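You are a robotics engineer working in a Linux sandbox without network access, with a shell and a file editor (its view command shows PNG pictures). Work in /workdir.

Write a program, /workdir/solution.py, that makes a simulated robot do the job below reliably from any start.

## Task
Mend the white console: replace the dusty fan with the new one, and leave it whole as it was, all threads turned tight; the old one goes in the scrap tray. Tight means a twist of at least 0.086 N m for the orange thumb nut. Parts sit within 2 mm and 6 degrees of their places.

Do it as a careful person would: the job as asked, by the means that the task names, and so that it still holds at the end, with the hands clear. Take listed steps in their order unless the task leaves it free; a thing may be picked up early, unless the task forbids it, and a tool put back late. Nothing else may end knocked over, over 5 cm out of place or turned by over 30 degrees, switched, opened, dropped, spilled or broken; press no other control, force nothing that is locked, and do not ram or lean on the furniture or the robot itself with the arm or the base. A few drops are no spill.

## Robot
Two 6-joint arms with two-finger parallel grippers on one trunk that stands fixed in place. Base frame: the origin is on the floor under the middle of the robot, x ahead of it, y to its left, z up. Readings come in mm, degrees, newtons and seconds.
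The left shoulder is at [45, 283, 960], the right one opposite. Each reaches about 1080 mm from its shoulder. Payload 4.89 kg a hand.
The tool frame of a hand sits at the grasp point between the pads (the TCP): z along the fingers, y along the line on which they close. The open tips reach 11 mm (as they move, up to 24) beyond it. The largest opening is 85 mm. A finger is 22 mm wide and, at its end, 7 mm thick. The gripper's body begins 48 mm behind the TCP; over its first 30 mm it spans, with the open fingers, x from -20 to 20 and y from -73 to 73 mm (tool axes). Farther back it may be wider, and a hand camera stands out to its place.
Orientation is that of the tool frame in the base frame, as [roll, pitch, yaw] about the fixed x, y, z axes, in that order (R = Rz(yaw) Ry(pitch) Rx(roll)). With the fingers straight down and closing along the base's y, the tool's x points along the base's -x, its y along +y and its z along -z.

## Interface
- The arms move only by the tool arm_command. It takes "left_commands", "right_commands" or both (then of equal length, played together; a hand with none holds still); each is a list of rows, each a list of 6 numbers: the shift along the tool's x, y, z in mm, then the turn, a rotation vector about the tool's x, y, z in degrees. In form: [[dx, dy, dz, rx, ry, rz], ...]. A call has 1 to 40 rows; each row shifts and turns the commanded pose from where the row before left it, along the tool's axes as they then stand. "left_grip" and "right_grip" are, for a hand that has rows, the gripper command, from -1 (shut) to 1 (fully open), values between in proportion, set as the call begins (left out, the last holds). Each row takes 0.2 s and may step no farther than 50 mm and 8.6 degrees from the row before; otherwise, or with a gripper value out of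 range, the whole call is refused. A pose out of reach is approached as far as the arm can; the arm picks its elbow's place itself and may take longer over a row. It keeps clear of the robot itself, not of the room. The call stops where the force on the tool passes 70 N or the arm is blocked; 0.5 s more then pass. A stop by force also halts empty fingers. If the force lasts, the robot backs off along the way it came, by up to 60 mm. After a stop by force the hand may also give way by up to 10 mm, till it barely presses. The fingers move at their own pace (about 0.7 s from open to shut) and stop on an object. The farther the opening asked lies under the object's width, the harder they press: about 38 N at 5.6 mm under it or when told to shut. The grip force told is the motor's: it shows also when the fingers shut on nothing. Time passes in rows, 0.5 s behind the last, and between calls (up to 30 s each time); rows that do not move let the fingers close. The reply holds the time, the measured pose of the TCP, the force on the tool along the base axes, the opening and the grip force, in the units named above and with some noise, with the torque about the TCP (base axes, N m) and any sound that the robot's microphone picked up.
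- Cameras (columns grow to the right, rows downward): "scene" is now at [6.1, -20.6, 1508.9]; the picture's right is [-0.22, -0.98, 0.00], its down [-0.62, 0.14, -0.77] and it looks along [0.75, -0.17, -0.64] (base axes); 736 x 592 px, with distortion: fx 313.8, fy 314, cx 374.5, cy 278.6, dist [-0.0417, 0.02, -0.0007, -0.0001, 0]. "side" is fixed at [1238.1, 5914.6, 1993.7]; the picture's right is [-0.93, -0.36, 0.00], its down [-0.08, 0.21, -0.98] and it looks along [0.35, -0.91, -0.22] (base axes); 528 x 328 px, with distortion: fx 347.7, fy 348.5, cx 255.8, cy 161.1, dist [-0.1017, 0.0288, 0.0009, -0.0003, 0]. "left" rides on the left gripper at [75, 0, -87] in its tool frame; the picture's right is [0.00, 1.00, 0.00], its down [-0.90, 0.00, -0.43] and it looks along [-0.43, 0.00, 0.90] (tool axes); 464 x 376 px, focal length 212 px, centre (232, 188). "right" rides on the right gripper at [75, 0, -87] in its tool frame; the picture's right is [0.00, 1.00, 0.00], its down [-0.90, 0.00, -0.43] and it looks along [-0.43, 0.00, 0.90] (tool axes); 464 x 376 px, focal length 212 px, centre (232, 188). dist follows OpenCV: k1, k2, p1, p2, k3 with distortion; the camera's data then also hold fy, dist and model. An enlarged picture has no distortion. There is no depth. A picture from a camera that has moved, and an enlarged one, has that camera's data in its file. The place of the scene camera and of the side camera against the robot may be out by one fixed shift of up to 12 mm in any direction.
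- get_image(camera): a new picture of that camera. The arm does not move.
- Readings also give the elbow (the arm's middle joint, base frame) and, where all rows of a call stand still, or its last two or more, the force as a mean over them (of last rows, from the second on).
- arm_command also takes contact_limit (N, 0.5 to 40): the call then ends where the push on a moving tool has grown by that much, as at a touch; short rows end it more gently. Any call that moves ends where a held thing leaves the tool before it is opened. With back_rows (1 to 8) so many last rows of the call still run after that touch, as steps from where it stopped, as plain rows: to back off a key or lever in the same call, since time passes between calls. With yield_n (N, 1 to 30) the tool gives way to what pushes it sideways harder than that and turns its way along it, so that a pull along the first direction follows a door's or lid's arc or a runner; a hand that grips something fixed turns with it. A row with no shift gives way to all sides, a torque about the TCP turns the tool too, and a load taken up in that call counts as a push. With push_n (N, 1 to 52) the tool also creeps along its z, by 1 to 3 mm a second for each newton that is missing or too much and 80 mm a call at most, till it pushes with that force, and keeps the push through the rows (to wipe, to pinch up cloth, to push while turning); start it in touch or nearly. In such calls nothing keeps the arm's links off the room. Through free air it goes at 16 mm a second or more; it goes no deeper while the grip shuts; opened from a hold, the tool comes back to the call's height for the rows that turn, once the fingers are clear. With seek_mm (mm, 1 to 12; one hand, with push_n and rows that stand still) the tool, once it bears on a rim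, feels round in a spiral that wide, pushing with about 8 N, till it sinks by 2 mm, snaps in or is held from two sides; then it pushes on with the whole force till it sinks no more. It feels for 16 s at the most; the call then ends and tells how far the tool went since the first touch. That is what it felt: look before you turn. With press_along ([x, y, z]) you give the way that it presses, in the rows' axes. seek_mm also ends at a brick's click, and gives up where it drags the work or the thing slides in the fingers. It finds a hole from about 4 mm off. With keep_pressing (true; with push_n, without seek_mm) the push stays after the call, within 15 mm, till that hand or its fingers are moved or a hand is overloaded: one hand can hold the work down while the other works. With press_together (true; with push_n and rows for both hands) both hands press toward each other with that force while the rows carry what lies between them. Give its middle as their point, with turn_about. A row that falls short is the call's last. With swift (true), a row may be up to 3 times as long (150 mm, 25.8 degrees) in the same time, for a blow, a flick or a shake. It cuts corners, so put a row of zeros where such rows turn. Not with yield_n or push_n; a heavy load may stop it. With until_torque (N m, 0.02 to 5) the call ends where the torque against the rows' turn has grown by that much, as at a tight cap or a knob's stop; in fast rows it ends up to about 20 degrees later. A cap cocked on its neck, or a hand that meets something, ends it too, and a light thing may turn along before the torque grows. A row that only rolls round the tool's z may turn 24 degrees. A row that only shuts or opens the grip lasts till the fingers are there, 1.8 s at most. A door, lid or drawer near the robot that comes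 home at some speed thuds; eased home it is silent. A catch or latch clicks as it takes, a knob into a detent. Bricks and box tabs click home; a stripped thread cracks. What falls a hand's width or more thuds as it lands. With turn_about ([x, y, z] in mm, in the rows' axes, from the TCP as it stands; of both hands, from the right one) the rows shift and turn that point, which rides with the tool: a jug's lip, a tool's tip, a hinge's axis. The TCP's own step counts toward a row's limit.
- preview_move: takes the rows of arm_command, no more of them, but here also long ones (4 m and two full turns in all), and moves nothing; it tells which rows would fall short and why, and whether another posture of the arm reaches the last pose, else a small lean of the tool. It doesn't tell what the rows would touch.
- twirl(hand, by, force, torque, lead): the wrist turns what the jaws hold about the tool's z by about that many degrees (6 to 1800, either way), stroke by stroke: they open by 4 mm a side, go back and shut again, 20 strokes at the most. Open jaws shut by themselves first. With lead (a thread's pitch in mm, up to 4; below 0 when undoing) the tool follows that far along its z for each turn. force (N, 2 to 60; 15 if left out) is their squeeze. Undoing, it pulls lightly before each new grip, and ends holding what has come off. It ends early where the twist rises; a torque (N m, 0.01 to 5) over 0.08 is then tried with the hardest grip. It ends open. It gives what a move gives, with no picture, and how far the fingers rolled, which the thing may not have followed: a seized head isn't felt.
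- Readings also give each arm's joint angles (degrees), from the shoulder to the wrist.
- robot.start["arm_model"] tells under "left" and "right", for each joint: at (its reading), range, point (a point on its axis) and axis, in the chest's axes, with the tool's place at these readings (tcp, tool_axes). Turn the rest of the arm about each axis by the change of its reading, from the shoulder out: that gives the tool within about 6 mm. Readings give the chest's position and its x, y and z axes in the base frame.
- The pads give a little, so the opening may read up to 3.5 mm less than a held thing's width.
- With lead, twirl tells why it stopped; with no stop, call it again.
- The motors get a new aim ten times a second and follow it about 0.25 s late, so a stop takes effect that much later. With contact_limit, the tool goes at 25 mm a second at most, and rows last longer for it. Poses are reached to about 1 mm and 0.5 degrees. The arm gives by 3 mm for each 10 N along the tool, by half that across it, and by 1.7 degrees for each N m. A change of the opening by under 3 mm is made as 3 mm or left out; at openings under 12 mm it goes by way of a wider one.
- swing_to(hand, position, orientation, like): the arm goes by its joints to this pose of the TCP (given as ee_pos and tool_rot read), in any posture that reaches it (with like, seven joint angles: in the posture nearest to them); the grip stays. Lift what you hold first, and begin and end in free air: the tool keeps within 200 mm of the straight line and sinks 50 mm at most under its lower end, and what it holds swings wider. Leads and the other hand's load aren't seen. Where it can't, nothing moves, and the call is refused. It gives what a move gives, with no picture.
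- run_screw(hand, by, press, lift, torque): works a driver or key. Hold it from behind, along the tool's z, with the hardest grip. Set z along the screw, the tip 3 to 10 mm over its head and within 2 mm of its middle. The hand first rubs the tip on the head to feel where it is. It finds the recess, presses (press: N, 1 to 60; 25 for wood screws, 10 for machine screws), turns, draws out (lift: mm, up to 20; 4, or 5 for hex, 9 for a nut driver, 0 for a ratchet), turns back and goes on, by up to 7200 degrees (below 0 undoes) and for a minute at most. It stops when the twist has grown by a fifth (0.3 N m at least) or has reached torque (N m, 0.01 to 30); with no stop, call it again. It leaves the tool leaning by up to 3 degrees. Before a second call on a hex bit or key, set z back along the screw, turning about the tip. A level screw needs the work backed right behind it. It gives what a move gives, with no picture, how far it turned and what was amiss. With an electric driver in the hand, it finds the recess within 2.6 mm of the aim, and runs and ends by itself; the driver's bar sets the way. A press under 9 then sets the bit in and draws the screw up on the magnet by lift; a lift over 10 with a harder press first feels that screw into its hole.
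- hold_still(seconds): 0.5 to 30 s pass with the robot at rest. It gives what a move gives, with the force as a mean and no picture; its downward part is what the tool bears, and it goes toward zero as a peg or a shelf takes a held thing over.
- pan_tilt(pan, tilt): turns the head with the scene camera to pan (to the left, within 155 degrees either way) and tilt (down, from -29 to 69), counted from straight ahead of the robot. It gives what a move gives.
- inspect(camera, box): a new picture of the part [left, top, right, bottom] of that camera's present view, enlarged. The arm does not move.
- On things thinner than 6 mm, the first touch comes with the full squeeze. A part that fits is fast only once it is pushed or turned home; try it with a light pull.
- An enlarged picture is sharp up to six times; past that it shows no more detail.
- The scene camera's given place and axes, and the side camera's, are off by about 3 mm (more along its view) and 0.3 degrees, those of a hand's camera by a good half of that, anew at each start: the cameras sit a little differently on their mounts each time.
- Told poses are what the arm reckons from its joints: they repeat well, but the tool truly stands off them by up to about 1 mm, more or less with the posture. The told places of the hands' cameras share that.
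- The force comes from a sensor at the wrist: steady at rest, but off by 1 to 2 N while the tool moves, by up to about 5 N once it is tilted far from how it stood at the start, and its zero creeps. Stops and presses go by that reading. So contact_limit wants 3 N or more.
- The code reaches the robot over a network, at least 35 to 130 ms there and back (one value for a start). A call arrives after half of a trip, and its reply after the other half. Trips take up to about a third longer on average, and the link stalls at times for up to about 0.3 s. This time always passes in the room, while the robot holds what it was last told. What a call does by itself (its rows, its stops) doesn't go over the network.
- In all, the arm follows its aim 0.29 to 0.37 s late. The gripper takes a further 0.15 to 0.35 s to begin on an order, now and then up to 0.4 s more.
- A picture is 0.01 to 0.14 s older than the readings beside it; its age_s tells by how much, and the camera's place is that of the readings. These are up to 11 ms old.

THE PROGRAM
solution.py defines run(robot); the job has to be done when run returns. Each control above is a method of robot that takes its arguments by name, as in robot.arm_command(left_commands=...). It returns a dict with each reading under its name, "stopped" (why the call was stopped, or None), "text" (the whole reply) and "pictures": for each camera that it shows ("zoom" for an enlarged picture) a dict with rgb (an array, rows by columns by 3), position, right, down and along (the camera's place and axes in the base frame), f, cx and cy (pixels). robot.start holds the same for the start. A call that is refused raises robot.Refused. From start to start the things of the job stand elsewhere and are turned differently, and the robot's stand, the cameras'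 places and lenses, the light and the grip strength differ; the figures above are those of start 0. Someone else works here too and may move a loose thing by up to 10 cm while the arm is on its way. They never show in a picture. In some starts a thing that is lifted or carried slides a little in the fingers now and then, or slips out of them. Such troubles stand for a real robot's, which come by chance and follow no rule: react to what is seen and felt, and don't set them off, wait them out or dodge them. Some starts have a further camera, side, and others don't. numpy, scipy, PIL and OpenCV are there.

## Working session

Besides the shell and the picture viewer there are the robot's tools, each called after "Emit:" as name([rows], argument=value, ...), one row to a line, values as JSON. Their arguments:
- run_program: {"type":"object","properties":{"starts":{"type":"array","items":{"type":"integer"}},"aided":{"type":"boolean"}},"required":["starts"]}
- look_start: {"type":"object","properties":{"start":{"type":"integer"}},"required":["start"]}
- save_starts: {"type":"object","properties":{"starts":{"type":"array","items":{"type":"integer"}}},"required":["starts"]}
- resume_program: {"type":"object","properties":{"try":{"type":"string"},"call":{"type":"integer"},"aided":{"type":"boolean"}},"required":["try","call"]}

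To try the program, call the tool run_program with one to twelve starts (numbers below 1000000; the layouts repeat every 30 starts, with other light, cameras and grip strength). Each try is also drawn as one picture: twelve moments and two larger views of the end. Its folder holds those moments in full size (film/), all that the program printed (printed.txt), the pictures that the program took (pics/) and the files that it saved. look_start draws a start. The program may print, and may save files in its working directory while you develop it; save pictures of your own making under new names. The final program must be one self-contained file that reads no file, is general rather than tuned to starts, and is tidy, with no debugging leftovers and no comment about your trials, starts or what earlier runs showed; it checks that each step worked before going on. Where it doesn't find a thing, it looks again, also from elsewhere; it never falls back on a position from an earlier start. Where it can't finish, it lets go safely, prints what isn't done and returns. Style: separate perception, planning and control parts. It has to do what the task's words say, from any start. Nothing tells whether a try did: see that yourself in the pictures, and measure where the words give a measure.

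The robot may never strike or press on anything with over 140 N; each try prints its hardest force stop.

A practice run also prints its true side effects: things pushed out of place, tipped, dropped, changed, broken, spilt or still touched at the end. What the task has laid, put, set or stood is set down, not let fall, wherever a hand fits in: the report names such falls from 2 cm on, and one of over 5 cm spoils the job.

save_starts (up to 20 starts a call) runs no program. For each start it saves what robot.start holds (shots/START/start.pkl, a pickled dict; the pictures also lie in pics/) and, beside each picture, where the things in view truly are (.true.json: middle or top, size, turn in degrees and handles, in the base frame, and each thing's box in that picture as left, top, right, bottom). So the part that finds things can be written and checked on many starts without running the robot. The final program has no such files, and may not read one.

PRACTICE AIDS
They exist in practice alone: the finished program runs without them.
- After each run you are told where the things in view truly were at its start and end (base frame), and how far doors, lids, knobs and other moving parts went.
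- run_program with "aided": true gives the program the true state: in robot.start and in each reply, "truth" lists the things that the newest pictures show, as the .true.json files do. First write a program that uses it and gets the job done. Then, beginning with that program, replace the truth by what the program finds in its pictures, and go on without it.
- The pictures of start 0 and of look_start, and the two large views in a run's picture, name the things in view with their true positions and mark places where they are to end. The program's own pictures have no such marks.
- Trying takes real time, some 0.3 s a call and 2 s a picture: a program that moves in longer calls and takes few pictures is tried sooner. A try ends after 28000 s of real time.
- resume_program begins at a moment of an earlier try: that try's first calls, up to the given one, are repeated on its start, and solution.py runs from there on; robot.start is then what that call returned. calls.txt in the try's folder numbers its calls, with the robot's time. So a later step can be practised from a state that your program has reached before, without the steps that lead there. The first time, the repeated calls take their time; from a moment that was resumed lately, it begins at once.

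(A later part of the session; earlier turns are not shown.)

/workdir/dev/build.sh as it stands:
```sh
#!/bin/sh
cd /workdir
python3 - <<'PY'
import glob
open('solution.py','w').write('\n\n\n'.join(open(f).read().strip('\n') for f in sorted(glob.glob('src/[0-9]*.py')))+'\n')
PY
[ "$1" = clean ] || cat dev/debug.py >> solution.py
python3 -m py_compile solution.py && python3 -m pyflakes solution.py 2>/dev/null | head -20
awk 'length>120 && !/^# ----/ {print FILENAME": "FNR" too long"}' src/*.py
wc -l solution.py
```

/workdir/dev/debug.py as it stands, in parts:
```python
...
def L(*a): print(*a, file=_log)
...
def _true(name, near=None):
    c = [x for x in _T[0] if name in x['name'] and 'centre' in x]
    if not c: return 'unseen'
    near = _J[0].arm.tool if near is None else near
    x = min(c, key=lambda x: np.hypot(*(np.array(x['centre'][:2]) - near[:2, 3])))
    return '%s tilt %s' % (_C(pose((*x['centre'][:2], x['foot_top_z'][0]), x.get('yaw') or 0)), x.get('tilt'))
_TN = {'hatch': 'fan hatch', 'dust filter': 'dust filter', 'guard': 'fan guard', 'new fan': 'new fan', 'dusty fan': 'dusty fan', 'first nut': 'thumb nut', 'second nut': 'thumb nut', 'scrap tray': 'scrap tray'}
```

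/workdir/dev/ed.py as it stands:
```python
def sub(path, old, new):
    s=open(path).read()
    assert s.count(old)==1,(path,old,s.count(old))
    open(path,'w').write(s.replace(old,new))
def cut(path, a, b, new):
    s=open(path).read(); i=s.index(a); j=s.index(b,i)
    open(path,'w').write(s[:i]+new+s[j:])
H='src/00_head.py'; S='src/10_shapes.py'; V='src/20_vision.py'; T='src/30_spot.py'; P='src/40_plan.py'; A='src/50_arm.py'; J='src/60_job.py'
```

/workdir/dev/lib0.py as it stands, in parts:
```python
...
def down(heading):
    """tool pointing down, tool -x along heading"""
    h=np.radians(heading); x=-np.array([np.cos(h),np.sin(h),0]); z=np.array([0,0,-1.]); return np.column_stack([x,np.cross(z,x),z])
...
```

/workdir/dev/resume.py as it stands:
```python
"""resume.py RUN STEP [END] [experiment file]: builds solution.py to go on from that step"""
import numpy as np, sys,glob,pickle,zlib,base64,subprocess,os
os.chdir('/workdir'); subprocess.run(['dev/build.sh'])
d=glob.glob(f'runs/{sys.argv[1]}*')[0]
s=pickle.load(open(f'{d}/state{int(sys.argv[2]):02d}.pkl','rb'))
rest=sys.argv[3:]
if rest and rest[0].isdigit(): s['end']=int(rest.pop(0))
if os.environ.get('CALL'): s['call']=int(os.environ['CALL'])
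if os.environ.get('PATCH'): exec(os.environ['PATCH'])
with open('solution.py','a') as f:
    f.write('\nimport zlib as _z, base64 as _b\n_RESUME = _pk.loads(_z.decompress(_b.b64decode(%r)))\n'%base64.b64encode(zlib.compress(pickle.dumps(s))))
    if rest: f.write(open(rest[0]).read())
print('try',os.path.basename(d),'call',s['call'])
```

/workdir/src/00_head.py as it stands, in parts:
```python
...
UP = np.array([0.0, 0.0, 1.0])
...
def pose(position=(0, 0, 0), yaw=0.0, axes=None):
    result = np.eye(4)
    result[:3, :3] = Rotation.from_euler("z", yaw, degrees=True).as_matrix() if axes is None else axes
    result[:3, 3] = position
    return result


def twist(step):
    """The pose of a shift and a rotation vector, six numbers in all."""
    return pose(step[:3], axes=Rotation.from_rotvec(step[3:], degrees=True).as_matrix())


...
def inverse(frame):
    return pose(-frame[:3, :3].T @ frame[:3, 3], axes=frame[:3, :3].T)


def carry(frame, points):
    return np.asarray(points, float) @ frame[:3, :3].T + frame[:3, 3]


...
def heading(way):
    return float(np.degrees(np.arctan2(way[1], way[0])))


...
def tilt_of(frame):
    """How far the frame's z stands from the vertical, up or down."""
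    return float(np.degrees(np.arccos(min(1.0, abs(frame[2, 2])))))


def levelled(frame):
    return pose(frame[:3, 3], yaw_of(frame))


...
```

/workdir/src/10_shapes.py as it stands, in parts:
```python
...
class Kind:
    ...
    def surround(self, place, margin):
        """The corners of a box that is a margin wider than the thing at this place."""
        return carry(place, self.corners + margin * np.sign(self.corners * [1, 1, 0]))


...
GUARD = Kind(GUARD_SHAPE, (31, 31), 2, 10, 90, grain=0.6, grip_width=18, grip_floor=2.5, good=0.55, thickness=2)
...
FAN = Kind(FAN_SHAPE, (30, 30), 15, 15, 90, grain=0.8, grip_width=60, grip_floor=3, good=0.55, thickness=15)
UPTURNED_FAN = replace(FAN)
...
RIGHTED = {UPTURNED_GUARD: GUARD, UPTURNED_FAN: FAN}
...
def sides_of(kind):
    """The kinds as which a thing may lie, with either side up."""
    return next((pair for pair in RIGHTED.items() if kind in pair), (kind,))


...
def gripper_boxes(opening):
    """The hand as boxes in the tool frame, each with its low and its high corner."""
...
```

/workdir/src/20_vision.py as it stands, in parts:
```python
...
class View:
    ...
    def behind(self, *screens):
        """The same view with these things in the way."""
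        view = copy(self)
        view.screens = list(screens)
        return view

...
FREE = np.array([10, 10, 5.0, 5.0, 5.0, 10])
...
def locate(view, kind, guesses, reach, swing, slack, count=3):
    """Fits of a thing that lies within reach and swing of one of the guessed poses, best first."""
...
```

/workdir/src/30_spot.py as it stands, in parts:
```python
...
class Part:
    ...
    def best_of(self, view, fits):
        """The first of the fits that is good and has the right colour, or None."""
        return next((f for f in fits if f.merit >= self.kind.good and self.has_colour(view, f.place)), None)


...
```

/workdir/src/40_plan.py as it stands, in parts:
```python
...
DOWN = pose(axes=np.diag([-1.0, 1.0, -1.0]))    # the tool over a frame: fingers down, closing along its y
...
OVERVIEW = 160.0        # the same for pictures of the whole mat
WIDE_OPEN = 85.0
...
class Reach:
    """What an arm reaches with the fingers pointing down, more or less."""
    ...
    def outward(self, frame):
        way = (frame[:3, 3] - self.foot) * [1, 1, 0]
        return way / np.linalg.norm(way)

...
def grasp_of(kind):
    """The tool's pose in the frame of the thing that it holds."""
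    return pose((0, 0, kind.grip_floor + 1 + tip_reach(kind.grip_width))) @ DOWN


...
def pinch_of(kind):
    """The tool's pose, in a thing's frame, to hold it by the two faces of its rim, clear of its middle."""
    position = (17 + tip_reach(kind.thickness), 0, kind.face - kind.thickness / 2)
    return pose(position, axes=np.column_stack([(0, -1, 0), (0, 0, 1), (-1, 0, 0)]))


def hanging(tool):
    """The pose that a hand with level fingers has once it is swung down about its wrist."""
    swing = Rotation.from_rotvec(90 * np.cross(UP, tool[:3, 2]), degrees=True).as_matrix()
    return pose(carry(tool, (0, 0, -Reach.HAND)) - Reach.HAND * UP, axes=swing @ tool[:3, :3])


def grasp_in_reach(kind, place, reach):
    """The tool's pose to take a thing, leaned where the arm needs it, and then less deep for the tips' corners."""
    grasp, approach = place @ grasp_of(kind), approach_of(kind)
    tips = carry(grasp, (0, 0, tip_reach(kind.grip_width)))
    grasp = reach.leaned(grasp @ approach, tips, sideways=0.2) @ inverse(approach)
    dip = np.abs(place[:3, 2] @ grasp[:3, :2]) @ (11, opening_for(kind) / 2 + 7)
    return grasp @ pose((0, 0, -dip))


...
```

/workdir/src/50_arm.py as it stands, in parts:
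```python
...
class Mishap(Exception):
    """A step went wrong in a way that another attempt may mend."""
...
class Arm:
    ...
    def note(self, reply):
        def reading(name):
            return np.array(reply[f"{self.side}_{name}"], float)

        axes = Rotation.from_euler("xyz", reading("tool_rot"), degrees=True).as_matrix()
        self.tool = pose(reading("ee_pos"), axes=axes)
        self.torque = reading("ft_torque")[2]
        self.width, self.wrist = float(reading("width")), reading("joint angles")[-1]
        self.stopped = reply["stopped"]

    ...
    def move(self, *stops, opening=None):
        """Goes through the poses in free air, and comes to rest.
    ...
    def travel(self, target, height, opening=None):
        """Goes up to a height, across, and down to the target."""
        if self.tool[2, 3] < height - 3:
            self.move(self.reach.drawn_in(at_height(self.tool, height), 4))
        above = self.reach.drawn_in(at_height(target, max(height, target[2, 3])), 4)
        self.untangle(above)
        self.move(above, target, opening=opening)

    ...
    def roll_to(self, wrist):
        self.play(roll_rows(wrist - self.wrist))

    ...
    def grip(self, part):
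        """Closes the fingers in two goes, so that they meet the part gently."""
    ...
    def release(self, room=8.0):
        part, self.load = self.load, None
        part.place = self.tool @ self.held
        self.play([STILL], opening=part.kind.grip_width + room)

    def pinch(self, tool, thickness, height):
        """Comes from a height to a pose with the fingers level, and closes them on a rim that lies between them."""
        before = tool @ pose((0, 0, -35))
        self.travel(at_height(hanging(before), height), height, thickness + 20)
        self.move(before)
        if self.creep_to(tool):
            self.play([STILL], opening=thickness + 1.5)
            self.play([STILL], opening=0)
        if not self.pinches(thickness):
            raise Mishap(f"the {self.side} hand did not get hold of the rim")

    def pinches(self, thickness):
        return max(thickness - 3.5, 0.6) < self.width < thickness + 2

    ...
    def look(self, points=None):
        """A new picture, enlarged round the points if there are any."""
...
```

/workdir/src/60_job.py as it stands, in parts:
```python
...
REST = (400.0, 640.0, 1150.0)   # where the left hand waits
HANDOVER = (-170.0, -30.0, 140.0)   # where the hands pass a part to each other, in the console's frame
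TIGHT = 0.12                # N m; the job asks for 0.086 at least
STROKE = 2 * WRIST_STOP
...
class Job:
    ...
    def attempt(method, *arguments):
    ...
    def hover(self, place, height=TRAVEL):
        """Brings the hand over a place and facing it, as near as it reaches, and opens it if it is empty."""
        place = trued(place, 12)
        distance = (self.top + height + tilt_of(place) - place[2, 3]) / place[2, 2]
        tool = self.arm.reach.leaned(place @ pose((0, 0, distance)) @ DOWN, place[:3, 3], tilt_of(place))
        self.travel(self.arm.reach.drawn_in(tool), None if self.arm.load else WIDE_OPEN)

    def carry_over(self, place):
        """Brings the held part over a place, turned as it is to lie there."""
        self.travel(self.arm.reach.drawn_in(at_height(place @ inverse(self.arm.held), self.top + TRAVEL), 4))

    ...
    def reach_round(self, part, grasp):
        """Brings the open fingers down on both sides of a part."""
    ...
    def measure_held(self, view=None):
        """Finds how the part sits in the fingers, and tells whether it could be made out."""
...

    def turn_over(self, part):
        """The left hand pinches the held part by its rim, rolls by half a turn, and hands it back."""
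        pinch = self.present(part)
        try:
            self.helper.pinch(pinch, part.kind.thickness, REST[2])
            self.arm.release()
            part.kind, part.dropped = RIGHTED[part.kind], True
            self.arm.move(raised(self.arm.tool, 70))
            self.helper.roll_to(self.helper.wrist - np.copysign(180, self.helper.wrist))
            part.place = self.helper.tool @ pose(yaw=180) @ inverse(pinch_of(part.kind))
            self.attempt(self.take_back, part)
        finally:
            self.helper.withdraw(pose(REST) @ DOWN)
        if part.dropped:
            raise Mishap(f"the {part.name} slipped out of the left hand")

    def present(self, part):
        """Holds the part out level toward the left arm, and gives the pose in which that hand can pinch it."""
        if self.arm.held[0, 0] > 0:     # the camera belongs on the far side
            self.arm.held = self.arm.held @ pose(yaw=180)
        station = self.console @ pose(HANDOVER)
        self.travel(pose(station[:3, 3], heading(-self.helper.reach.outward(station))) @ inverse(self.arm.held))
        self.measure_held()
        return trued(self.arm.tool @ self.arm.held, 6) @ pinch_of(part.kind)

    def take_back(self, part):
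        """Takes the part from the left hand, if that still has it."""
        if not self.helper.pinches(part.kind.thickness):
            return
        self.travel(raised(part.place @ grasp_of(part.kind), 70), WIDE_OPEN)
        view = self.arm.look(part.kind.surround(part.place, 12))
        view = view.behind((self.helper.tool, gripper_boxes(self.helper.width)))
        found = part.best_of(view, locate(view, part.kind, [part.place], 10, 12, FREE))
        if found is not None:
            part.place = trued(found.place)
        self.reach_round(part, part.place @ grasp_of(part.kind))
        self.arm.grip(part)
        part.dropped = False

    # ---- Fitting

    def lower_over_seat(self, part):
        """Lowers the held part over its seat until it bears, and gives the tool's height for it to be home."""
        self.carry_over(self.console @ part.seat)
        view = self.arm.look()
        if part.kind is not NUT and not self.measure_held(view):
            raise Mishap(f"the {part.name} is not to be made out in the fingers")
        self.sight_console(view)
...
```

```bash
cd /workdir && python3 - <<'E'
exec(open('dev/ed.py').read())
sub(A,'''        self.width, self.wrist = float(reading("width")), reading("joint angles")[-1]
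''','''        self.width = float(reading("width"))
        self.wrist = reading("joint angles")[-1] * (-1 if self.side == "left" else 1)    # the arms are mirrored
''')
cut(P,'def hanging(tool):','def grasp_in_reach(','''def hanging(tool):
    """The pose that a leaning hand has once it is swung about its wrist until the fingers point down."""
    axis = np.cross(UP, tool[:3, 2])
    swing = Rotation.from_rotvec(tilt_of(tool) * axis / np.linalg.norm(axis), degrees=True).as_matrix()
    return pose(carry(tool, (0, 0, -Reach.HAND)) - Reach.HAND * UP, axes=swing @ tool[:3, :3])


''')
sub(A,'''Comes from a height to a pose with the fingers level, and closes them on a rim that lies between them.''','''Comes from a height to a pose with the fingers sideways, and closes them on the rim between them.''')
sub(J,'''HANDOVER = (-170.0, -30.0, 140.0)   # where the hands pass a part to each other, in the console's frame
''','''HANDOVER = (-170.0, -30.0, 80.0)    # where the hands pass a part to each other, in the console's frame
HANDOVER_TILT = 25.0        # the part is tilted up toward the left hand, to spare that arm's wrist
''')
cut(J,'    def turn_over(self, part):','    # ---- Fitting','''    def turn_over(self, part):
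        """The left hand pinches the held part by its rim, rolls by half a turn, and hands it back."""
        self.present(part)
        try:
            self.helper.pinch(self.arm.tool @ self.arm.held @ pinch_of(part.kind), part.kind.thickness, REST[2])
            self.arm.release()
            part.kind, part.dropped = RIGHTED[part.kind], True
            self.arm.move(self.arm.tool @ pose((0, 0, -70)))
            self.helper.roll_to(self.helper.wrist - np.copysign(180, self.helper.wrist))
            part.place = self.helper.tool @ pose(yaw=180) @ inverse(pinch_of(part.kind))
            self.attempt(self.take_back, part)
        finally:
            self.attempt(self.helper.withdraw, pose(REST) @ DOWN)
        if part.dropped:
            raise Mishap(f"the {part.name} slipped out of the left hand")
        self.carry_over(levelled(part.place))

    def present(self, part):
        """Holds the part out toward the left arm, with the camera on the far side."""
        if self.arm.held[0, 0] > 0:
            self.arm.held = self.arm.held @ pose(yaw=180)
        station = self.console @ pose(HANDOVER)
        station = pose(station[:3, 3], heading(-self.helper.reach.outward(station)))
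        self.travel(station @ twist(np.r_[0, 0, 0, 0, -HANDOVER_TILT, 0]) @ inverse(self.arm.held))
        self.measure_held()

    def take_back(self, part):
        """Takes the part from the left hand, if that still has it."""
        if not self.helper.pinches(part.kind.thickness):
            return
        self.arm.move(part.place @ grasp_of(part.kind) @ pose((0, 0, -70)), opening=WIDE_OPEN)
        view = self.arm.look(part.kind.surround(part.place, 12))
        view = view.behind((self.helper.tool, gripper_boxes(self.helper.width)))
        found = part.best_of(view, locate(view, part.kind, [part.place], 10, 12, FREE))
        if found is not None:
            part.place = found.place
        self.reach_round(part, part.place @ grasp_of(part.kind))
        self.arm.grip(part)
        part.dropped = False

''')
E
CALL=131 PATCH="p=s['parts'][2]; p.update(seated=False,dropped=True,place=s['console']@np.array([[1,0,0,-375],[0,1,0,19],[0,0,1,22],[0,0,0,1.]]))" python3 dev/resume.py 042_start73 6 7
```

```text
1782 solution.py
try 042_start73 call 131
```

Emit:
resume_program(try="042_start73", call=131, aided=true)

```text
start 73: the program ran to its end; ended at 328 s after 20 calls; force stops 0; side effects: none; picture: runs/044_start73/film.png
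truly, at the start (base frame, mm): new fan middle [520.0, 134.0, 757.0], turned 48.0 degrees; fan hatch middle [746.0, -4.0, 821.0], turned -45.0 degrees; scrap top [661.0, 216.0, 754.0], turned -45.0 degrees; yellow small plug middle [569.0, 358.0, 749.0], turned 135.0 degrees; blue flat plug middle [548.0, 391.0, 749.0], turned 135.0 degrees; purple small plug middle [513.0, 410.0, 749.0], turned 135.0 degrees; scrap tray middle [661.0, 216.0, 762.0], turned -45.0 degrees; red flat plug middle [493.0, 443.0, 749.0], turned 135.0 degrees; yellow lead middle [669.0, 458.0, 747.0]; green small plug middle [459.0, 463.0, 749.0], turned 135.0 degrees; blue lead middle [649.0, 492.0, 747.0]; purple lead middle [613.0, 510.0, 747.0]; lead mat middle [617.0, 514.0, 742.0], turned -45.0 degrees; red lead middle [594.0, 544.0, 747.0]; green lead middle [559.0, 563.0, 747.0]; yellow flat plug middle [770.0, 560.0, 749.0], turned -45.0 degrees
truly, at the end (base frame, mm): new fan middle [521.0, 134.0, 757.0], turned 48.0 degrees; fan guard middle [480.0, 291.0, 745.0], turned -45.0 degrees; dust filter middle [385.0, 233.0, 747.0], turned -45.0 degrees; orange thumb nut middle [585.0, 60.0, 755.0], turned -92.0 degrees; orange thumb nut middle [616.0, 98.0, 755.0], turned -92.0 degrees; fan hatch middle [902.0, -210.0, 759.0], turned -45.0 degrees; dusty fan middle [746.0, -3.0, 783.0], turned -45.0 degrees; scrap top [661.0, 216.0, 754.0], turned -45.0 degrees; yellow small plug middle [569.0, 358.0, 749.0], turned 135.0 degrees; blue flat plug middle [548.0, 391.0, 749.0], turned 135.0 degrees; purple small plug middle [513.0, 410.0, 749.0], turned 135.0 degrees; red flat plug middle [493.0, 443.0, 749.0], turned 135.0 degrees; green small plug middle [459.0, 463.0, 749.0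], turned 135.0 degrees; scrap tray middle [661.0, 216.0, 762.0], turned -45.0 degrees; yellow lead middle [669.0, 458.0, 747.0]; purple lead middle [613.0, 510.0, 747.0]
time 328.3 calls 151 views 4
```

```bash
cd /workdir && cut -c1-260 runs/044_start73/log.txt | grep -v "TRUE [^f]" | head -75
```

```text
STEP 6 call 131
take_out guard t0 #131
take guard t0 #131
find guard t0 #131
  #132 t289  n5 {'t_grip': 1.0} [-374.44   19.01  160.45] y-0.01 t0.13 j94 F [-0.2, 0.4, 0.5] Tz 0.0 w 85.2 0.1  heard: thud
      TRUE fan guard [-387.69   22.63  -76.83] y-0.11 t0.16 tilt 0 {}
      TRUE fan hatch [255.68 -36.54 -68.19] y-0.11 t0.16 tilt 0 {}
  #133 view 1
    fit v1 GUARD [-387.21   23.22  -76.56] y0.10 t1.96 vs guess [24.46  5.85  0.6   0.77 -1.97  0.11] q [0.89, 0.87, 0.85, 0.72] seen 1.00 1.9s
examine guard t289 #133
  #134 t296  n5 {'t_grip': 1.0} [-312.73   23.11   50.6 ] y-0.01 t0.09 j89 F [0.1, 0.1, 0.7] Tz -0.01 w 85.2 0.1 
  #135 view 2 zoom
  #136 t298  n4 {'t_grip': 1.0} [-386.34   23.61   51.47] y-0.01 t0.47 j94 F [0.1, -0.1, 1.0] Tz 0.0 w 85.2 0.1 
  #137 view 3 zoom
    fit v2 UPTURNED_GUARD [-387.27   22.92  -85.1 ] y0.14 t0.25 vs guess [-0.05 -0.3  -7.94  0.19 -0.36  0.04] q [0.69, 0.68, 0.68, 0.67] seen 1.00 0.6s
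    fit v3 UPTURNED_GUARD [-387.31   23.21  -85.08] y0.16 t0.01 vs guess [-0.09 -0.01 -7.92  0.08 -0.13  0.06] q [0.75, 0.75, 0.75, 0.75] seen 1.00 0.6s
    fit v2 GUARD [-387.25   22.92  -77.25] y0.15 t0.25 vs guess [-0.05 -0.32 -0.09  0.07  0.12  0.05] q [0.8, 0.8, 0.8, 0.8] seen 1.00 0.7s
    fit v3 GUARD [-387.26   23.21  -77.24] y0.16 t0.17 vs guess [-0.06 -0.02 -0.09  0.09 -0.3   0.06] q [0.86, 0.85, 0.85, 0.85] seen 1.00 0.7s
close_on guard t298 #137
  #138 t304  n3 {'t_grip': -0.32} [-386.63   23.6    50.57] y0.39 t0.26 j94 F [0.1, 0.3, 0.0] Tz 0.0 w 28.9 0.1 
  #139 t309  n23 {'_limit': 6} [-386.9    23.26  -39.03] y-0.11 t0.25 j94 F [0.0, 0.0, 1.3] Tz 0.01 w 28.9 0.1 
  #140 t311  n5 {'_limit': 6} [-386.92   23.1   -49.83] y-0.11 t0.25 j94 F [0.3, 0.0, 0.8] Tz 0.0 w 28.9 0.1 
  #141 t312  n1 {'t_grip': -0.54} [-386.85   23.17  -49.83] y-0.11 t0.25 j94 F [0.2, 0.1, 1.0] Tz 0.01 w 19.6 0.0 
  #142 t313  n1 {'t_grip': -1.0} [-386.85   23.17  -49.83] y-0.11 t0.25 j94 F [0.2, 0.2, 1.0] Tz 0.0 w 17.6 42.8 
    held [-0.49  0.    0.3   0.    0.3   0.  ]
  #143 t315  n6 {'_limit': 16.0} [-386.96   22.91  -35.73] y-0.11 t0.25 j94 F [0.0, 0.2, -0.6] Tz -0.02 w 17.6 42.8 
      TRUE fan guard [-387.66   22.66  -62.83] y-0.11 t0.16 tilt 0 {}
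  #144 t317  n3 {} [-386.27   23.11   51.17] y-0.11 t0.32 j94 F [-0.1, 0.2, 0.2] Tz -0.02 w 17.6 42.9 
      TRUE fan guard [-387.46   22.79   24.17] y-0.11 t0.16 tilt 0 {}
lay_aside  t317 #144
  #145 t318  n3 {} [-395.33   19.87   50.69] y-0.11 t0.20 j95 F [0.6, -0.1, 0.4] Tz 0.01 w 17.6 43.0 
      TRUE fan guard [-396.67   19.27   23.2 ] y-0.11 t0.16 tilt 0 {}
measure_held  t318 #145
      TRUE fan guard [-395.96   19.97   23.19] y-0.11 t0.16 tilt 0 {}
  #146 view 4 zoom
    fit v4 GUARD [-396.12   20.1    23.6 ] y0.06 t0.26 vs guess [-0.02  0.07  0.24  0.03 -0.25  0.13] q [0.84, 0.84, 0.82, 0.81] seen 0.57 0.6s
    held [-0.51  0.07  0.55  0.03  0.05  0.13]
set_down  t318 #146
  #147 t320  n4 {} [-396.06   20.33  -20.61] y-0.11 t0.19 j95 F [-0.1, 0.4, 0.1] Tz 0.0 w 17.6 42.9 
      TRUE fan guard [-396.82   20.57  -47.8 ] y-0.11 t0.16 tilt 0 {}
  #148 t324  n18 {'_limit': 4.0} [-395.84   20.57  -49.81] y-0.11 t0.25 j95 F [0.1, 0.4, 1.0] Tz 0.01 w 17.6 42.3 stopped in row 15 touch
      TRUE fan guard [-396.89   20.53  -76.8 ] y-0.11 t0.16 tilt 0 {}
  #149 t325  n1 {'t_grip': -0.32} [-395.84   20.57  -49.81] y-0.11 t0.19 j95 F [0.1, 0.1, 0.5] Tz 0.0 w 29.2 0.1 
  #150 t326  n2 {} [-395.77   19.91  -19.81] y-0.11 t0.19 j95 F [0.2, 0.2, 0.4] Tz -0.02 w 29.2 0.0 
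let_go  t326 #150
  #151 t328  n6 {} [-395.77   20.6   201.59] y-0.11 t0.19 j95 F [-0.4, 0.2, 0.6] Tz -0.01 w 29.2 0.1 
```

```bash
cd /workdir && cat > dev/ex/flip_base.py <<'E'

def _upturn(job, part):
    kind = part.kind
    job.attempt(job.pick_up, part)
    other = [k for k in sides_of(kind) if k is not kind][0]
    saved = dict(RIGHTED); RIGHTED.clear(); RIGHTED[kind] = other
    try: job.turn_over(part)
    finally: RIGHTED.clear(); RIGHTED.update(saved)
    job.spots.pop(part, None)
    job.attempt(job.lay_aside)
    L('=== upturned', part.name, _true(_TN[part.name]))
E
cat dev/ex/flip_base.py > dev/ex/flip.py; cat >> dev/ex/flip.py <<'E'
def _EXPERIMENT(job):
    _upturn(job, job.guard)
    job.guard.kind = GUARD; job.guard.dropped = True
    job.attempt(job.take_out, job.guard)
    L('=== righted', _true('fan guard'))
    saved = dict(RIGHTED); del RIGHTED[UPTURNED_FAN]
    job.attempt(job.pick_up, job.new_fan)
    RIGHTED.clear(); RIGHTED[FAN] = UPTURNED_FAN
    job.turn_over(job.new_fan)
    job.attempt(job.lay_aside)
    p = job.new_fan.place
    for shift in (75, 0):
        job.hover(p @ pose((shift, 0, 0))); job.arm.look(FAN.surround(p, 16))
    job.hover(p, OVERVIEW); job.arm.look()
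    L('=== fan', _true('new fan'))
E
python3 dev/resume.py 042_start73 6 dev/ex/flip.py
```

```text
1782 solution.py
try 042_start73 call 119
```

Emit:
resume_program(try="042_start73", call=119, aided=true)

```text
start 73: the program ran to its end; ended at 628 s after 191 calls; force stops 0; side effects: none; picture: runs/045_start73/film.png
truly, at the start (base frame, mm): new fan middle [520.0, 134.0, 757.0], turned 48.0 degrees; fan hatch middle [746.0, -4.0, 821.0], turned -45.0 degrees; scrap top [661.0, 216.0, 754.0], turned -45.0 degrees; yellow small plug middle [569.0, 358.0, 749.0], turned 135.0 degrees; blue flat plug middle [548.0, 391.0, 749.0], turned 135.0 degrees; purple small plug middle [513.0, 410.0, 749.0], turned 135.0 degrees; scrap tray middle [661.0, 216.0, 762.0], turned -45.0 degrees; red flat plug middle [493.0, 443.0, 749.0], turned 135.0 degrees; yellow lead middle [669.0, 458.0, 747.0]; green small plug middle [459.0, 463.0, 749.0], turned 135.0 degrees; blue lead middle [649.0, 492.0, 747.0]; purple lead middle [613.0, 510.0, 747.0]; lead mat middle [617.0, 514.0, 742.0], turned -45.0 degrees; red lead middle [594.0, 544.0, 747.0]; green lead middle [559.0, 563.0, 747.0]; yellow flat plug middle [770.0, 560.0, 749.0], turned -45.0 degrees
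truly, at the end (base frame, mm): new fan middle [521.0, 134.0, 757.0], turned 48.0 degrees; fan guard middle [472.0, 294.0, 745.0], turned -64.0 degrees; dust filter middle [385.0, 233.0, 747.0], turned -45.0 degrees; orange thumb nut middle [573.0, 41.0, 755.0], turned -100.0 degrees; orange thumb nut middle [631.0, 110.0, 755.0], turned -95.0 degrees; fan hatch middle [902.0, -210.0, 759.0], turned -45.0 degrees; dusty fan middle [746.0, -4.0, 783.0], turned -45.0 degrees; scrap top [661.0, 216.0, 754.0], turned -45.0 degrees; yellow small plug middle [569.0, 358.0, 749.0], turned 135.0 degrees; blue flat plug middle [548.0, 391.0, 749.0], turned 135.0 degrees; purple small plug middle [513.0, 410.0, 749.0], turned 135.0 degrees; red flat plug middle [493.0, 443.0, 749.0], turned 135.0 degrees; green small plug middle [459.0, 463.0, 749.0], turned 135.0 degrees; scrap tray middle [661.0, 216.0, 762.0], turned -45.0 degrees; yellow lead middle [669.0, 458.0, 747.0]; purple lead middle [613.0, 510.0, 747.0]
Setback: the guard slipped out of the fingers.
Setback: the arm did not get to where it was sent.
Setback: the guard slipped out of the fingers.
Setback: the fingers did not get hold of the guard.
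Stopped: the new fan, the scrap tray or room for the parts is not to be seen. Not done: experiment.
Setback: the guard slipped out of the fingers.
time 627.9 calls 310 views 36
```

```bash
cd /workdir && cut -c1-250 runs/045_start73/log.txt | grep -v "TRUE [^fo]" | grep -v "fan hatch" | head -150
```

```text
  #120 t270  n3 {} [-163.61  -19.74   50.83] y-0.21 t0.29 j78 F [0.0, -0.1, 0.3] Tz -0.02 w 26.8 0.0 
  #121 t272  n6 {'t_grip': 1.0} [ 0.19  0.74 49.43] y0.29 t0.45 j66 F [-0.2, -0.2, 0.3] Tz 0.0 w 85.2 0.0 
      TRUE fan guard [ -0.13  -0.65 -26.67] y-0.11 t0.16 tilt 0 {}
  #122 view 1
    fit v1 CONSOLE [-0.05  0.12 -0.08] y0.00 t0.04 vs guess [-0.05  0.12 -0.08  0.01  0.04  0.  ] q [1.0, 0.89, 0.85, 0.81] seen 0.96 0.1s
  #123 view 2 zoom
    fit v2 GUARD [  0.18   0.   -27.18] y-0.02 t0.18 vs guess [ 0.18  0.   -0.18  0.01 -0.18 -0.02] q [0.89, 0.4, 0.39] seen 1.00 0.1s
close_on guard t272 #123
  #124 t273  n3 {'t_grip': -0.32} [-0.21  0.63 50.1 ] y-0.21 t0.21 j67 F [0.0, 0.2, 0.6] Tz 0.0 w 29.2 0.0 
  #125 t276  n10 {'_limit': 6} [ 0.07 -0.92 11.91] y0.29 t0.49 j66 F [-0.2, -0.1, 0.8] Tz 0.02 w 29.2 0.0 
  #126 t278  n3 {} [ 0.15 -0.28 11.81] y-0.31 t0.60 j67 F [-0.5, 0.1, 0.2] Tz 0.01 w 29.2 0.0 
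  #127 t279  n5 {'_limit': 6} [-0.09 -0.09  0.11] y-0.31 t0.60 j67 F [-0.1, 0.2, 0.3] Tz 0.01 w 29.2 0.1 
  #128 t281  n1 {'t_grip': -0.54} [-0.09 -0.09  0.11] y-0.31 t0.60 j67 F [-0.5, 0.0, 0.5] Tz 0.01 w 19.2 0.0 
  #129 t282  n1 {'t_grip': -1.0} [-0.09 -0.09  0.11] y-0.31 t0.60 j67 F [-0.7, 0.0, 0.6] Tz 0.01 w 17.6 42.3 
    held [ 0.55  0.    0.41 -0.   -0.5   0.  ]
  #130 t284  n6 {'_limit': 16.0} [ 0.15  0.01 14.4 ] y-0.31 t0.60 j67 F [0.1, -0.3, -0.1] Tz -0.02 w 17.6 42.8 
      TRUE fan guard [ -0.74  -0.04 -12.59] y-0.11 t0.13 tilt 0 {}
  #131 t285  n2 {} [ 0.14 -0.   49.8 ] y-0.31 t0.60 j67 F [0.1, -0.1, 0.5] Tz -0.01 w 17.6 42.7 
      TRUE fan guard [ 0.02 -0.68 23.41] y-0.11 t0.13 tilt 0 {}
turn_over guard t285 #131
present guard t285 #131
  #132 t288  n9 {} [ 0.07 -0.07 49.61] y-165.91 t0.54 j-128 F [-0.4, 0.0, 0.0] Tz -0.01 w 17.6 43.3 
      TRUE fan guard [-0.69  0.02 18.41] y-166.11 t0.13 tilt 1 {}
  #133 t290  n6 {} [-158.5   -28.17  104.71] y-165.64 t24.31 j-126 F [1.5, -1.1, 0.9] Tz -0.01 w 17.6 42.6 
      TRUE fan guard [-168.97  -30.7    63.73] y-166.11 t0.13 tilt 25 {}
measure_held  t290 #133
      TRUE fan guard [-168.97  -30.7    63.73] y-166.11 t0.13 tilt 25 {}
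  #134 view 3 zoom
    fit v3 GUARD [-171.05  -31.32   76.07] y-165.48 t24.83 vs guess [-0.12  0.08 -3.87  0.06 -0.19  0.11] q [0.84, 0.84, 0.83, 0.83] seen 0.60 0.5s
    held [ 0.46  0.08 -3.46  0.06 -0.69  0.11]
  #135 t292 LEFT n5 {} [-698.82  212.33  333.58] y109.09 t0.27 [ -52.  -15.    0.  102.   87.   90. -168.] F [0.1, -0.1, -0.3] FR [1.6, -0.9, 1.1] w 85.2 0.1 
  #136 t295 LEFT n11 {'t_grip': -0.48} [-449.96 -103.66  333.02] y104.29 t0.09 [   8.  -24.    0.  108.   84.   90. -112.] F [0.1, -0.4, 0.1] FR [1.3, -0.4, 1.3] w 22.4 0.0 
  #137 t298 LEFT n9 {} [-238.58  -47.81  109.08] y104.59 t64.99 [   8.   30.    0.  141.  235.   70. -100.] F [0.9, 0.8, 0.1] FR [1.0, -0.5, 1.2] w 22.4 0.1 
  #138 t300 LEFT n9 {'_limit': 6} [-207.34  -41.39   94.61] y104.59 t64.99 [ 11.  34.   0. 136. 234.  72. -99.] F [1.1, 0.4, -0.1] FR [0.9, -0.3, 0.8] w 22.4 0.1 
  #139 t301 LEFT n1 {'t_grip': -0.92} [-206.84  -40.47   94.61] y104.09 t65.09 [ 10.  34.   0. 136. 234.  72. -99.] F [1.1, 0.5, -0.1] FR [1.0, -0.4, 1.0] w 2.9 0.2 
  #140 t303 LEFT n1 {'t_grip': -1.0} [-206.7   -40.47   94.61] y104.09 t64.99 [ 10.  34.   0. 136. 234.  72. -99.] F [1.4, -0.1, 0.2] FR [0.9, -0.1, 0.9] w 2.0 36.2 
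  #141 t304  n1 {'t_grip': -0.39} [-158.72  -28.24  104.51] y-165.64 t24.21 j-126 F [1.1, -0.3, 1.2] Tz 0.03 w 26.4 0.0 
      TRUE fan guard [-168.97  -30.7    63.73] y-166.11 t0.13 tilt 24 {}
  #142 t306  n3 {} [-130.17  -21.26  168.45] y-165.64 t24.21 j-128 F [1.2, -0.8, 0.9] Tz -0.01 w 26.4 0.0 
  #143 t308 LEFT n8 {} [-206.98  -40.47   94.81] y-75.41 t64.99 [ 10.  34.   0. 136. 234.  72.  81.] F [1.1, 0.2, 0.1] FR [1.4, -0.7, 0.9] w 2.0 36.6 
      TRUE fan guard [-173.23  -32.12   55.74] y-165.11 t0.13 tilt 154 {}
take_back guard t308 #143
  #144 t310  n2 {'t_grip': 1.0} [-136.42  -22.12  153.47] y-165.44 t25.22 j-128 F [1.3, -0.5, 1.5] Tz 0.03 w 85.2 0.1 
  #145 view 4 zoom
    fit v4 UPTURNED_GUARD [-175.3   -32.17   68.59] y-165.39 t25.86 vs guess [ 0.46  0.01 -0.92  0.23 -0.84 -0.04] q [0.79, 0.38, 0.38] seen 0.96 0.1s
  #146 t311  n4 {'t_grip': 0.55} [-161.11  -28.51  108.02] y-165.24 t26.02 j-127 F [1.9, -0.6, 1.1] Tz 0.05 w 66.4 0.0 
  #147 t313  n3 {'_limit': 6} [-160.56  -27.82   99.61] y-165.24 t26.02 j-127 F [1.7, -0.8, 1.6] Tz 0.03 w 66.4 0.0 
  #148 t314  n5 {'_limit': 6} [-164.61  -29.74   89.32] y-165.24 t26.02 j-127 F [1.4, -0.3, 1.8] Tz 0.03 w 66.4 0.1 
  #149 t316  n1 {'t_grip': 0.33} [-164.68  -29.81   89.32] y-165.04 t25.62 j-127 F [1.6, -0.5, 1.3] Tz 0.04 w 56.4 0.0 
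  #150 t318  n1 {'t_grip': -1.0} [-164.96  -29.53   89.72] y-165.14 t25.82 j-127 F [2.0, -1.1, 1.4] Tz 0.04 w 55.6 42.6 
  #151 t319 LEFT n1 {'t_grip': -0.53} [-207.05  -40.4    94.81] y-75.51 t64.89 [ 10.  34.   0. 136. 234.  72.  81.] F [1.8, 0.3, -0.1] FR [1.5, -0.8, 1.5] w 20.0 0.0 
  #152 t320 LEFT n2 {} [-237.1   -48.87  109.37] y-75.51 t64.99 [  9.  30.   0. 141. 235.  70.  80.] F [1.7, -0.3, -0.3] FR [1.8, -0.6, 1.1] w 20.0 0.0 
  #153 t323 LEFT n9 {} [-449.88 -102.17  334.41] y-75.91 t0.39 [  8. -24.   0. 107.  83.  90.  67.] F [0.2, -0.4, -0.2] FR [1.2, -0.2, 1.2] w 20.0 0.0 
      TRUE fan guard [-173.23  -32.12   54.74] y-165.11 t0.13 tilt 154 {}
  #154 t326 LEFT n11 {} [-699.24  211.91  333.99] y-135.01 t0.25 [-52. -15.   0. 102.  87.  90. -52.] F [-0.2, -0.5, -0.2] FR [1.3, -0.9, 1.5] w 20.0 0.1 
  #155 t328  n6 {} [-175.08  -32.4    50.25] y-165.51 t0.17 j-116 F [0.3, 0.1, 0.7] Tz 0.0 w 55.6 42.4 
      TRUE fan guard [-176.1   -32.16   26.75] y-166.11 t0.13 tilt 180 {}
lay_aside  t328 #155
survey  t328 #155
  #156 t330  n9 {} [-174.94  -32.41   49.75] y-0.31 t0.31 j79 F [0.0, -0.2, 0.7] Tz 0.0 w 55.2 40.0 
      TRUE fan guard [-174.69  -32.16   27.74] y-9.11 t0.13 tilt 180 {}
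  #157 t332  n5 {} [-130.36    0.01  160.42] y0.39 t0.01 j75 F [-0.5, 0.3, 0.0] Tz -0.03 w 55.2 40.3 
      TRUE fan guard [-129.9    -0.24  138.62] y-8.11 t0.13 tilt 180 {}
      TRUE orange thumb nut [-159.36  -69.12  -67.22] y-47.11 t0.13 tilt 0 {}
      TRUE orange thumb nut [-164.21  -20.32  -67.29] y-47.11 t0.13 tilt 0 {}
  #158 view 5
  #159 t335  n8 {} [-390.17  -49.48  160.63] y-0.11 t0.29 j95 F [0.0, -0.3, 0.1] Tz 0.0 w 55.2 40.0 
      TRUE fan guard [-390.21  -49.24  138.13] y-8.11 t0.13 tilt 180 {}
  #160 view 6
    [('hatch', '[255.78 -36.36 -67.63] y-0.01 t0.04'), ('dust filter', '[-424.22  -88.25  -77.99] y-0.01 t0.04'), ('first nut', '[-160.22  -68.29  -67.85] y-0.01 t0.04'), ('second nut', '[-164.22  -20.29  -67.88] y-0.01 t0.04'), ('guard', '[-404.   3
  #161 t337  n5 {} [-403.13   32.59   50.51] y-0.21 t0.29 j96 F [-0.3, 0.2, 0.9] Tz -0.01 w 55.2 40.2 
      TRUE fan guard [-402.96   32.63   28.01] y-9.11 t0.13 tilt 180 {}
measure_held  t337 #161
  #162 view 7 zoom
    fit v7 UPTURNED_GUARD [-402.54   32.65   27.88] y-8.44 t0.48 vs guess [ 0.16  0.12  1.4   0.24 -0.24 -8.26] q [0.78, 0.77, 0.76, 0.75] seen 0.98 0.6s
    held [ 0.55  0.12  0.88  0.24 -0.28 -8.26]
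set_down  t337 #162
  #163 t340  n5 {} [-404.81   32.33  -25.69] y8.29 t0.58 j87 F [-0.3, -0.4, 0.7] Tz 0.0 w 55.2 40.4 
      TRUE fan guard [-404.5    32.5   -47.99] y-0.11 t0.13 tilt 180 {}
  #164 t343  n18 {'_limit': 4.0} [-405.14   32.42  -54.89] y8.29 t0.58 j87 F [0.1, 0.2, 1.6] Tz 0.0 w 55.2 40.6 stopped in row 15 touch
      TRUE fan guard [-404.54   32.45  -76.99] y-0.11 t0.13 tilt 180 {}
  #165 t344  n1 {'t_grip': 0.55} [-405.14   32.42  -54.89] y8.29 t0.58 j87 F [0.1, 0.5, 0.5] Tz 0.0 w 66.4 0.0 
  #166 t346  n2 {} [-404.96   31.9   -25.09] y8.29 t0.58 j87 F [0.1, 0.7, -0.1] Tz -0.02 w 66.4 0.0 
=== upturned guard [-404.54   32.45  -76.99] y-0.11 t0.13 tilt 180
take_out guard t346 #166
take guard t346 #166
find guard t346 #166
  #167 t347  n3 {} [-405.04   31.96   51.01] y8.29 t0.58 j87 F [-0.3, -0.2, 0.3] Tz -0.02 w 66.4 0.1 
  #168 t349  n5 {'t_grip': 1.0} [-405.01   31.72  160.41] y0.19 t0.32 j95 F [-0.2, 0.4, 0.1] Tz -0.03 w 85.2 0.0 
  #169 view 8
    fit v8 GUARD [-404.33   33.21  -72.25] y-0.30 t4.09 vs guess [37.54  3.13  5.15  0.11 -4.18 -0.31] q [0.75, 0.71, 0.7, 0.69] seen 1.00 1.5s
examine guard t349 #169
  #170 t356  n5 {'t_grip': 1.0} [-328.67   33.09   50.28] y-0.31 t0.13 j90 F [-0.1, 0.8, 0.7] Tz 0.01 w 85.2 0.2 
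  #171 view 9 zoom
  #172 t358  n4 {'t_grip': 1.0} [-404.4    34.01   50.31] y-0.31 t0.13 j96 F [0.2, -0.2, 0.4] Tz -0.01 w 85.2 0.0 
  #173 view 10 zoom
    fit v9 UPTURNED_GUARD [-404.51   32.61  -77.34] y-0.08 t0.67 vs guess [-0.17 -0.6   0.05  0.12  0.58  0.23] q [0.78, 0.78, 0.78, 0.78] seen 1.00 0.6s
    fit v10 UPTURNED_GUARD [-404.5    32.86  -77.49] y-0.09 t0.06 vs guess [-0.16 -0.34 -0.09  0.14 -0.06  0.22] q [0.78, 0.78, 0.78, 0.78] seen 1.00 0.6s
    fit v9 GUARD [-404.42   32.62  -69.48] y-0.07 t1.54 vs guess [-0.1  -0.59  7.92 -1.41  0.25  0.24] q [0.71, 0.69, 0.68, 0.68] seen 1.00 0.7s
    fit v10 GUARD [-404.49   32.86  -69.53] y-0.07 t0.07 vs guess [-0.17 -0.36  7.87  0.14 -0.14  0.24] q [0.7, 0.7, 0.7, 0.55] seen 1.00 0.7s
close_on guard t358 #173
  #174 t362  n3 {'t_grip': 0.55} [-404.05   32.52   50.31] y-0.31 t0.13 j96 F [0.6, 0.3, 0.2] Tz -0.01 w 66.4 0.0 
  #175 t368  n24 {'_limit': 6} [-404.13   32.58  -42.89] y0.19 t0.13 j95 F [-0.2, 0.0, 0.6] Tz 0.01 w 66.4 0.1 
  #176 t370  n5 {'_limit': 6} [-404.44   32.84  -54.59] y0.19 t0.13 j95 F [-0.4, 0.1, 0.0] Tz 0.0 w 66.4 0.2 
  #177 t371  n1 {'t_grip': 0.33} [-404.44   32.84  -54.49] y0.19 t0.13 j95 F [-0.3, 0.0, 0.1] Tz 0.0 w 56.4 0.1 
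  #178 t373  n1 {'t_grip': -1.0} [-404.51   32.77  -54.19] y0.19 t0.13 j95 F [-0.3, 0.1, 0.4] Tz -0.01 w 55.6 42.5 
    held [ 0.05  0.   -0.15 -0.   -0.   -0.  ]
  #179 t375  n6 {'_limit': 16.0} [-404.48   32.37  -40.19] y0.19 t0.13 j95 F [-0.4, 0.0, -0.4] Tz -0.02 w 55.6 42.4 
      TRUE fan guard [-405.23   31.77  -62.99] y-0.11 t0.13 tilt 180 {}
  #180 t376  n3 {} [-403.91   33.23   50.41] y0.19 t0.13 j95 F [-0.2, -0.1, -0.1] Tz 0.0 w 55.6 42.4 
      TRUE fan guard [-405.08   33.34   27.01] y-0.11 t0.13 tilt 180 {}
turn_over guard t376 #180
present guard t376 #180
  #181 t379  n9 {} [-404.12   33.45   50.81] y-166.21 t0.19 j-98 F [0.2, 0.0, 0.1] Tz -0.02 w 49.7 1.7 
      TRUE fan guard [-417.96   47.32  -80.99] y161.89 t0.13 tilt 159 {}
!! present Mishap the guard slipped out of the fingers
!! turn_over Mishap the guard slipped out of the fingers
!! take Mishap the guard slipped out of the fingers
!! take_out Mishap the guard slipped out of the fingers
take_out guard t379 #181
take guard t379 #181
find guard t379 #181
  #182 t379  n9 {} [-404.33   33.37   50.31] y-168.61 t0.28 j-96 F [0.0, 0.4, 0.1] Tz -0.01 w 13.3 2.2 stopped in row 1 the held thing left the tool
      TRUE fan guard [-417.95   48.74  -77.  ] y148.89 t0.13 tilt 180 {}
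  #183 t382  n23 {'t_grip': 1.0} [-405.88   32.97  103.11] y-89.11 t0.22 j-175 F [-0.2, 0.1, 0.0] Tz -0.01 w 85.2 0.1  right hand out of reach, approached as far as the arm can: row 11 (row 11: joint 6 at its end (1 is at the shoulder); short by 5.0 
  #184 t383  n12 {'t_grip': 1.0} [-406.93   33.33  104.01] y-89.21 t0.61 j-175 F [-0.5, 0.3, -0.1] Tz -0.03 w 85.2 0.1  right hand out of reach, approached as far as the arm can: row 1 (row 1: joint 6 at its end (1 is at the shoulder); short by 5.0 m
  #185 t385  n3 {} [-406.93   33.33  103.91] y-89.21 t0.61 j-175 F [-0.7, 0.2, -0.3] Tz -0.03 w 85.2 0.0 
!! find Blocked the arm did not get to where it was sent
!! take Blocked the arm did not get to where it was sent
!! take_out Blocked the arm did not get to where it was sent
take_out guard t385 #185
take guard t385 #185
find guard t385 #185
  #186 t388  n12 {} [-406.79   33.33  104.11] y-0.01 t0.73 j96 F [-0.4, 0.1, 0.4] Tz -0.01 w 85.2 0.1 
  #187 t390  n4 {'t_grip': 1.0} [-403.73   33.28  160.21] y0.19 t0.22 j95 F [0.1, -0.2, 0.2] Tz -0.01 w 85.2 0.0 
  #188 view 11
    fit v11 UPTURNED_GUARD [-418.8    48.57  -73.98] y-30.94 t1.54 vs guess [ 22.13  16.99   3.42  -1.18  -0.94 -30.95] q [0.76, 0.76, 0.75, 0.53] seen 1.00 1.4s
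examine guard t390 #188
  #189 t398  n10 {} [-403.94   33.63  160.31] y-120.11 t0.33 j-144 F [-0.4, -0.1, 0.9] Tz -0.01 w 85.2 0.0 
  #190 t400  n5 {'t_grip': 1.0} [-468.53  -46.95   64.75] y-120.72 t13.35 j-137 F [0.5, 0.6, 0.5] Tz -0.01 w 85.2 0.0 
  #191 view 12 zoom
  #192 t401  n4 {'t_grip': 1.0} [-429.94   18.74   63.67] y-120.52 t13.18 j-141 F [0.1, 0.5, -0.4] Tz -0.02 w 85.2 0.1 
  #193 view 13 zoom
    fit v12 UPTURNED_GUARD [-417.36   49.74  -77.98] y-120.56 t0.96 vs guess [ 1.4   0.72 -0.57 -0.28  1.04 -0.1 ] q [0.74, 0.74, 0.73, 0.73] seen 1.00 0.7s
    fit v13 UPTURNED_GUARD [-417.37   49.35  -77.21] y-120.66 t0.51 vs guess [ 1.73  0.9   0.19 -0.43 -0.1  -0.2 ] q [0.82, 0.8, 0.8, 0.8] seen 1.00 0.7s
    fit v12 GUARD [-417.51   49.51  -69.25] y-120.69 t0.09 vs guess [ 1.69  0.7   8.16  0.08  0.06 -0.23] q [0.69, 0.69, 0.69, 0.69] seen 1.00 0.8s
    fit v13 GUARD [-417.36   49.35  -69.96] y-120.62 t4.15 vs guess [ 1.75  0.91  7.44 -1.44 -3.75 -0.21] q [0.71, 0.71, 0.71, 0.71] seen 1.00 0.7s
close_on guard t401 #193
  #194 t408  n12 {} [-430.08   19.16   63.57] y-31.02 t13.22 j130 F [-0.1, 0.0, -0.2] Tz -0.02 w 85.2 0.0 
  #195 t410  n4 {'t_grip': 0.55} [-417.53   49.31   51.  ] y-30.81 t0.21 j127 F [-0.1, -0.5, 0.2] Tz -0.01 w 66.4 0.1 
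```

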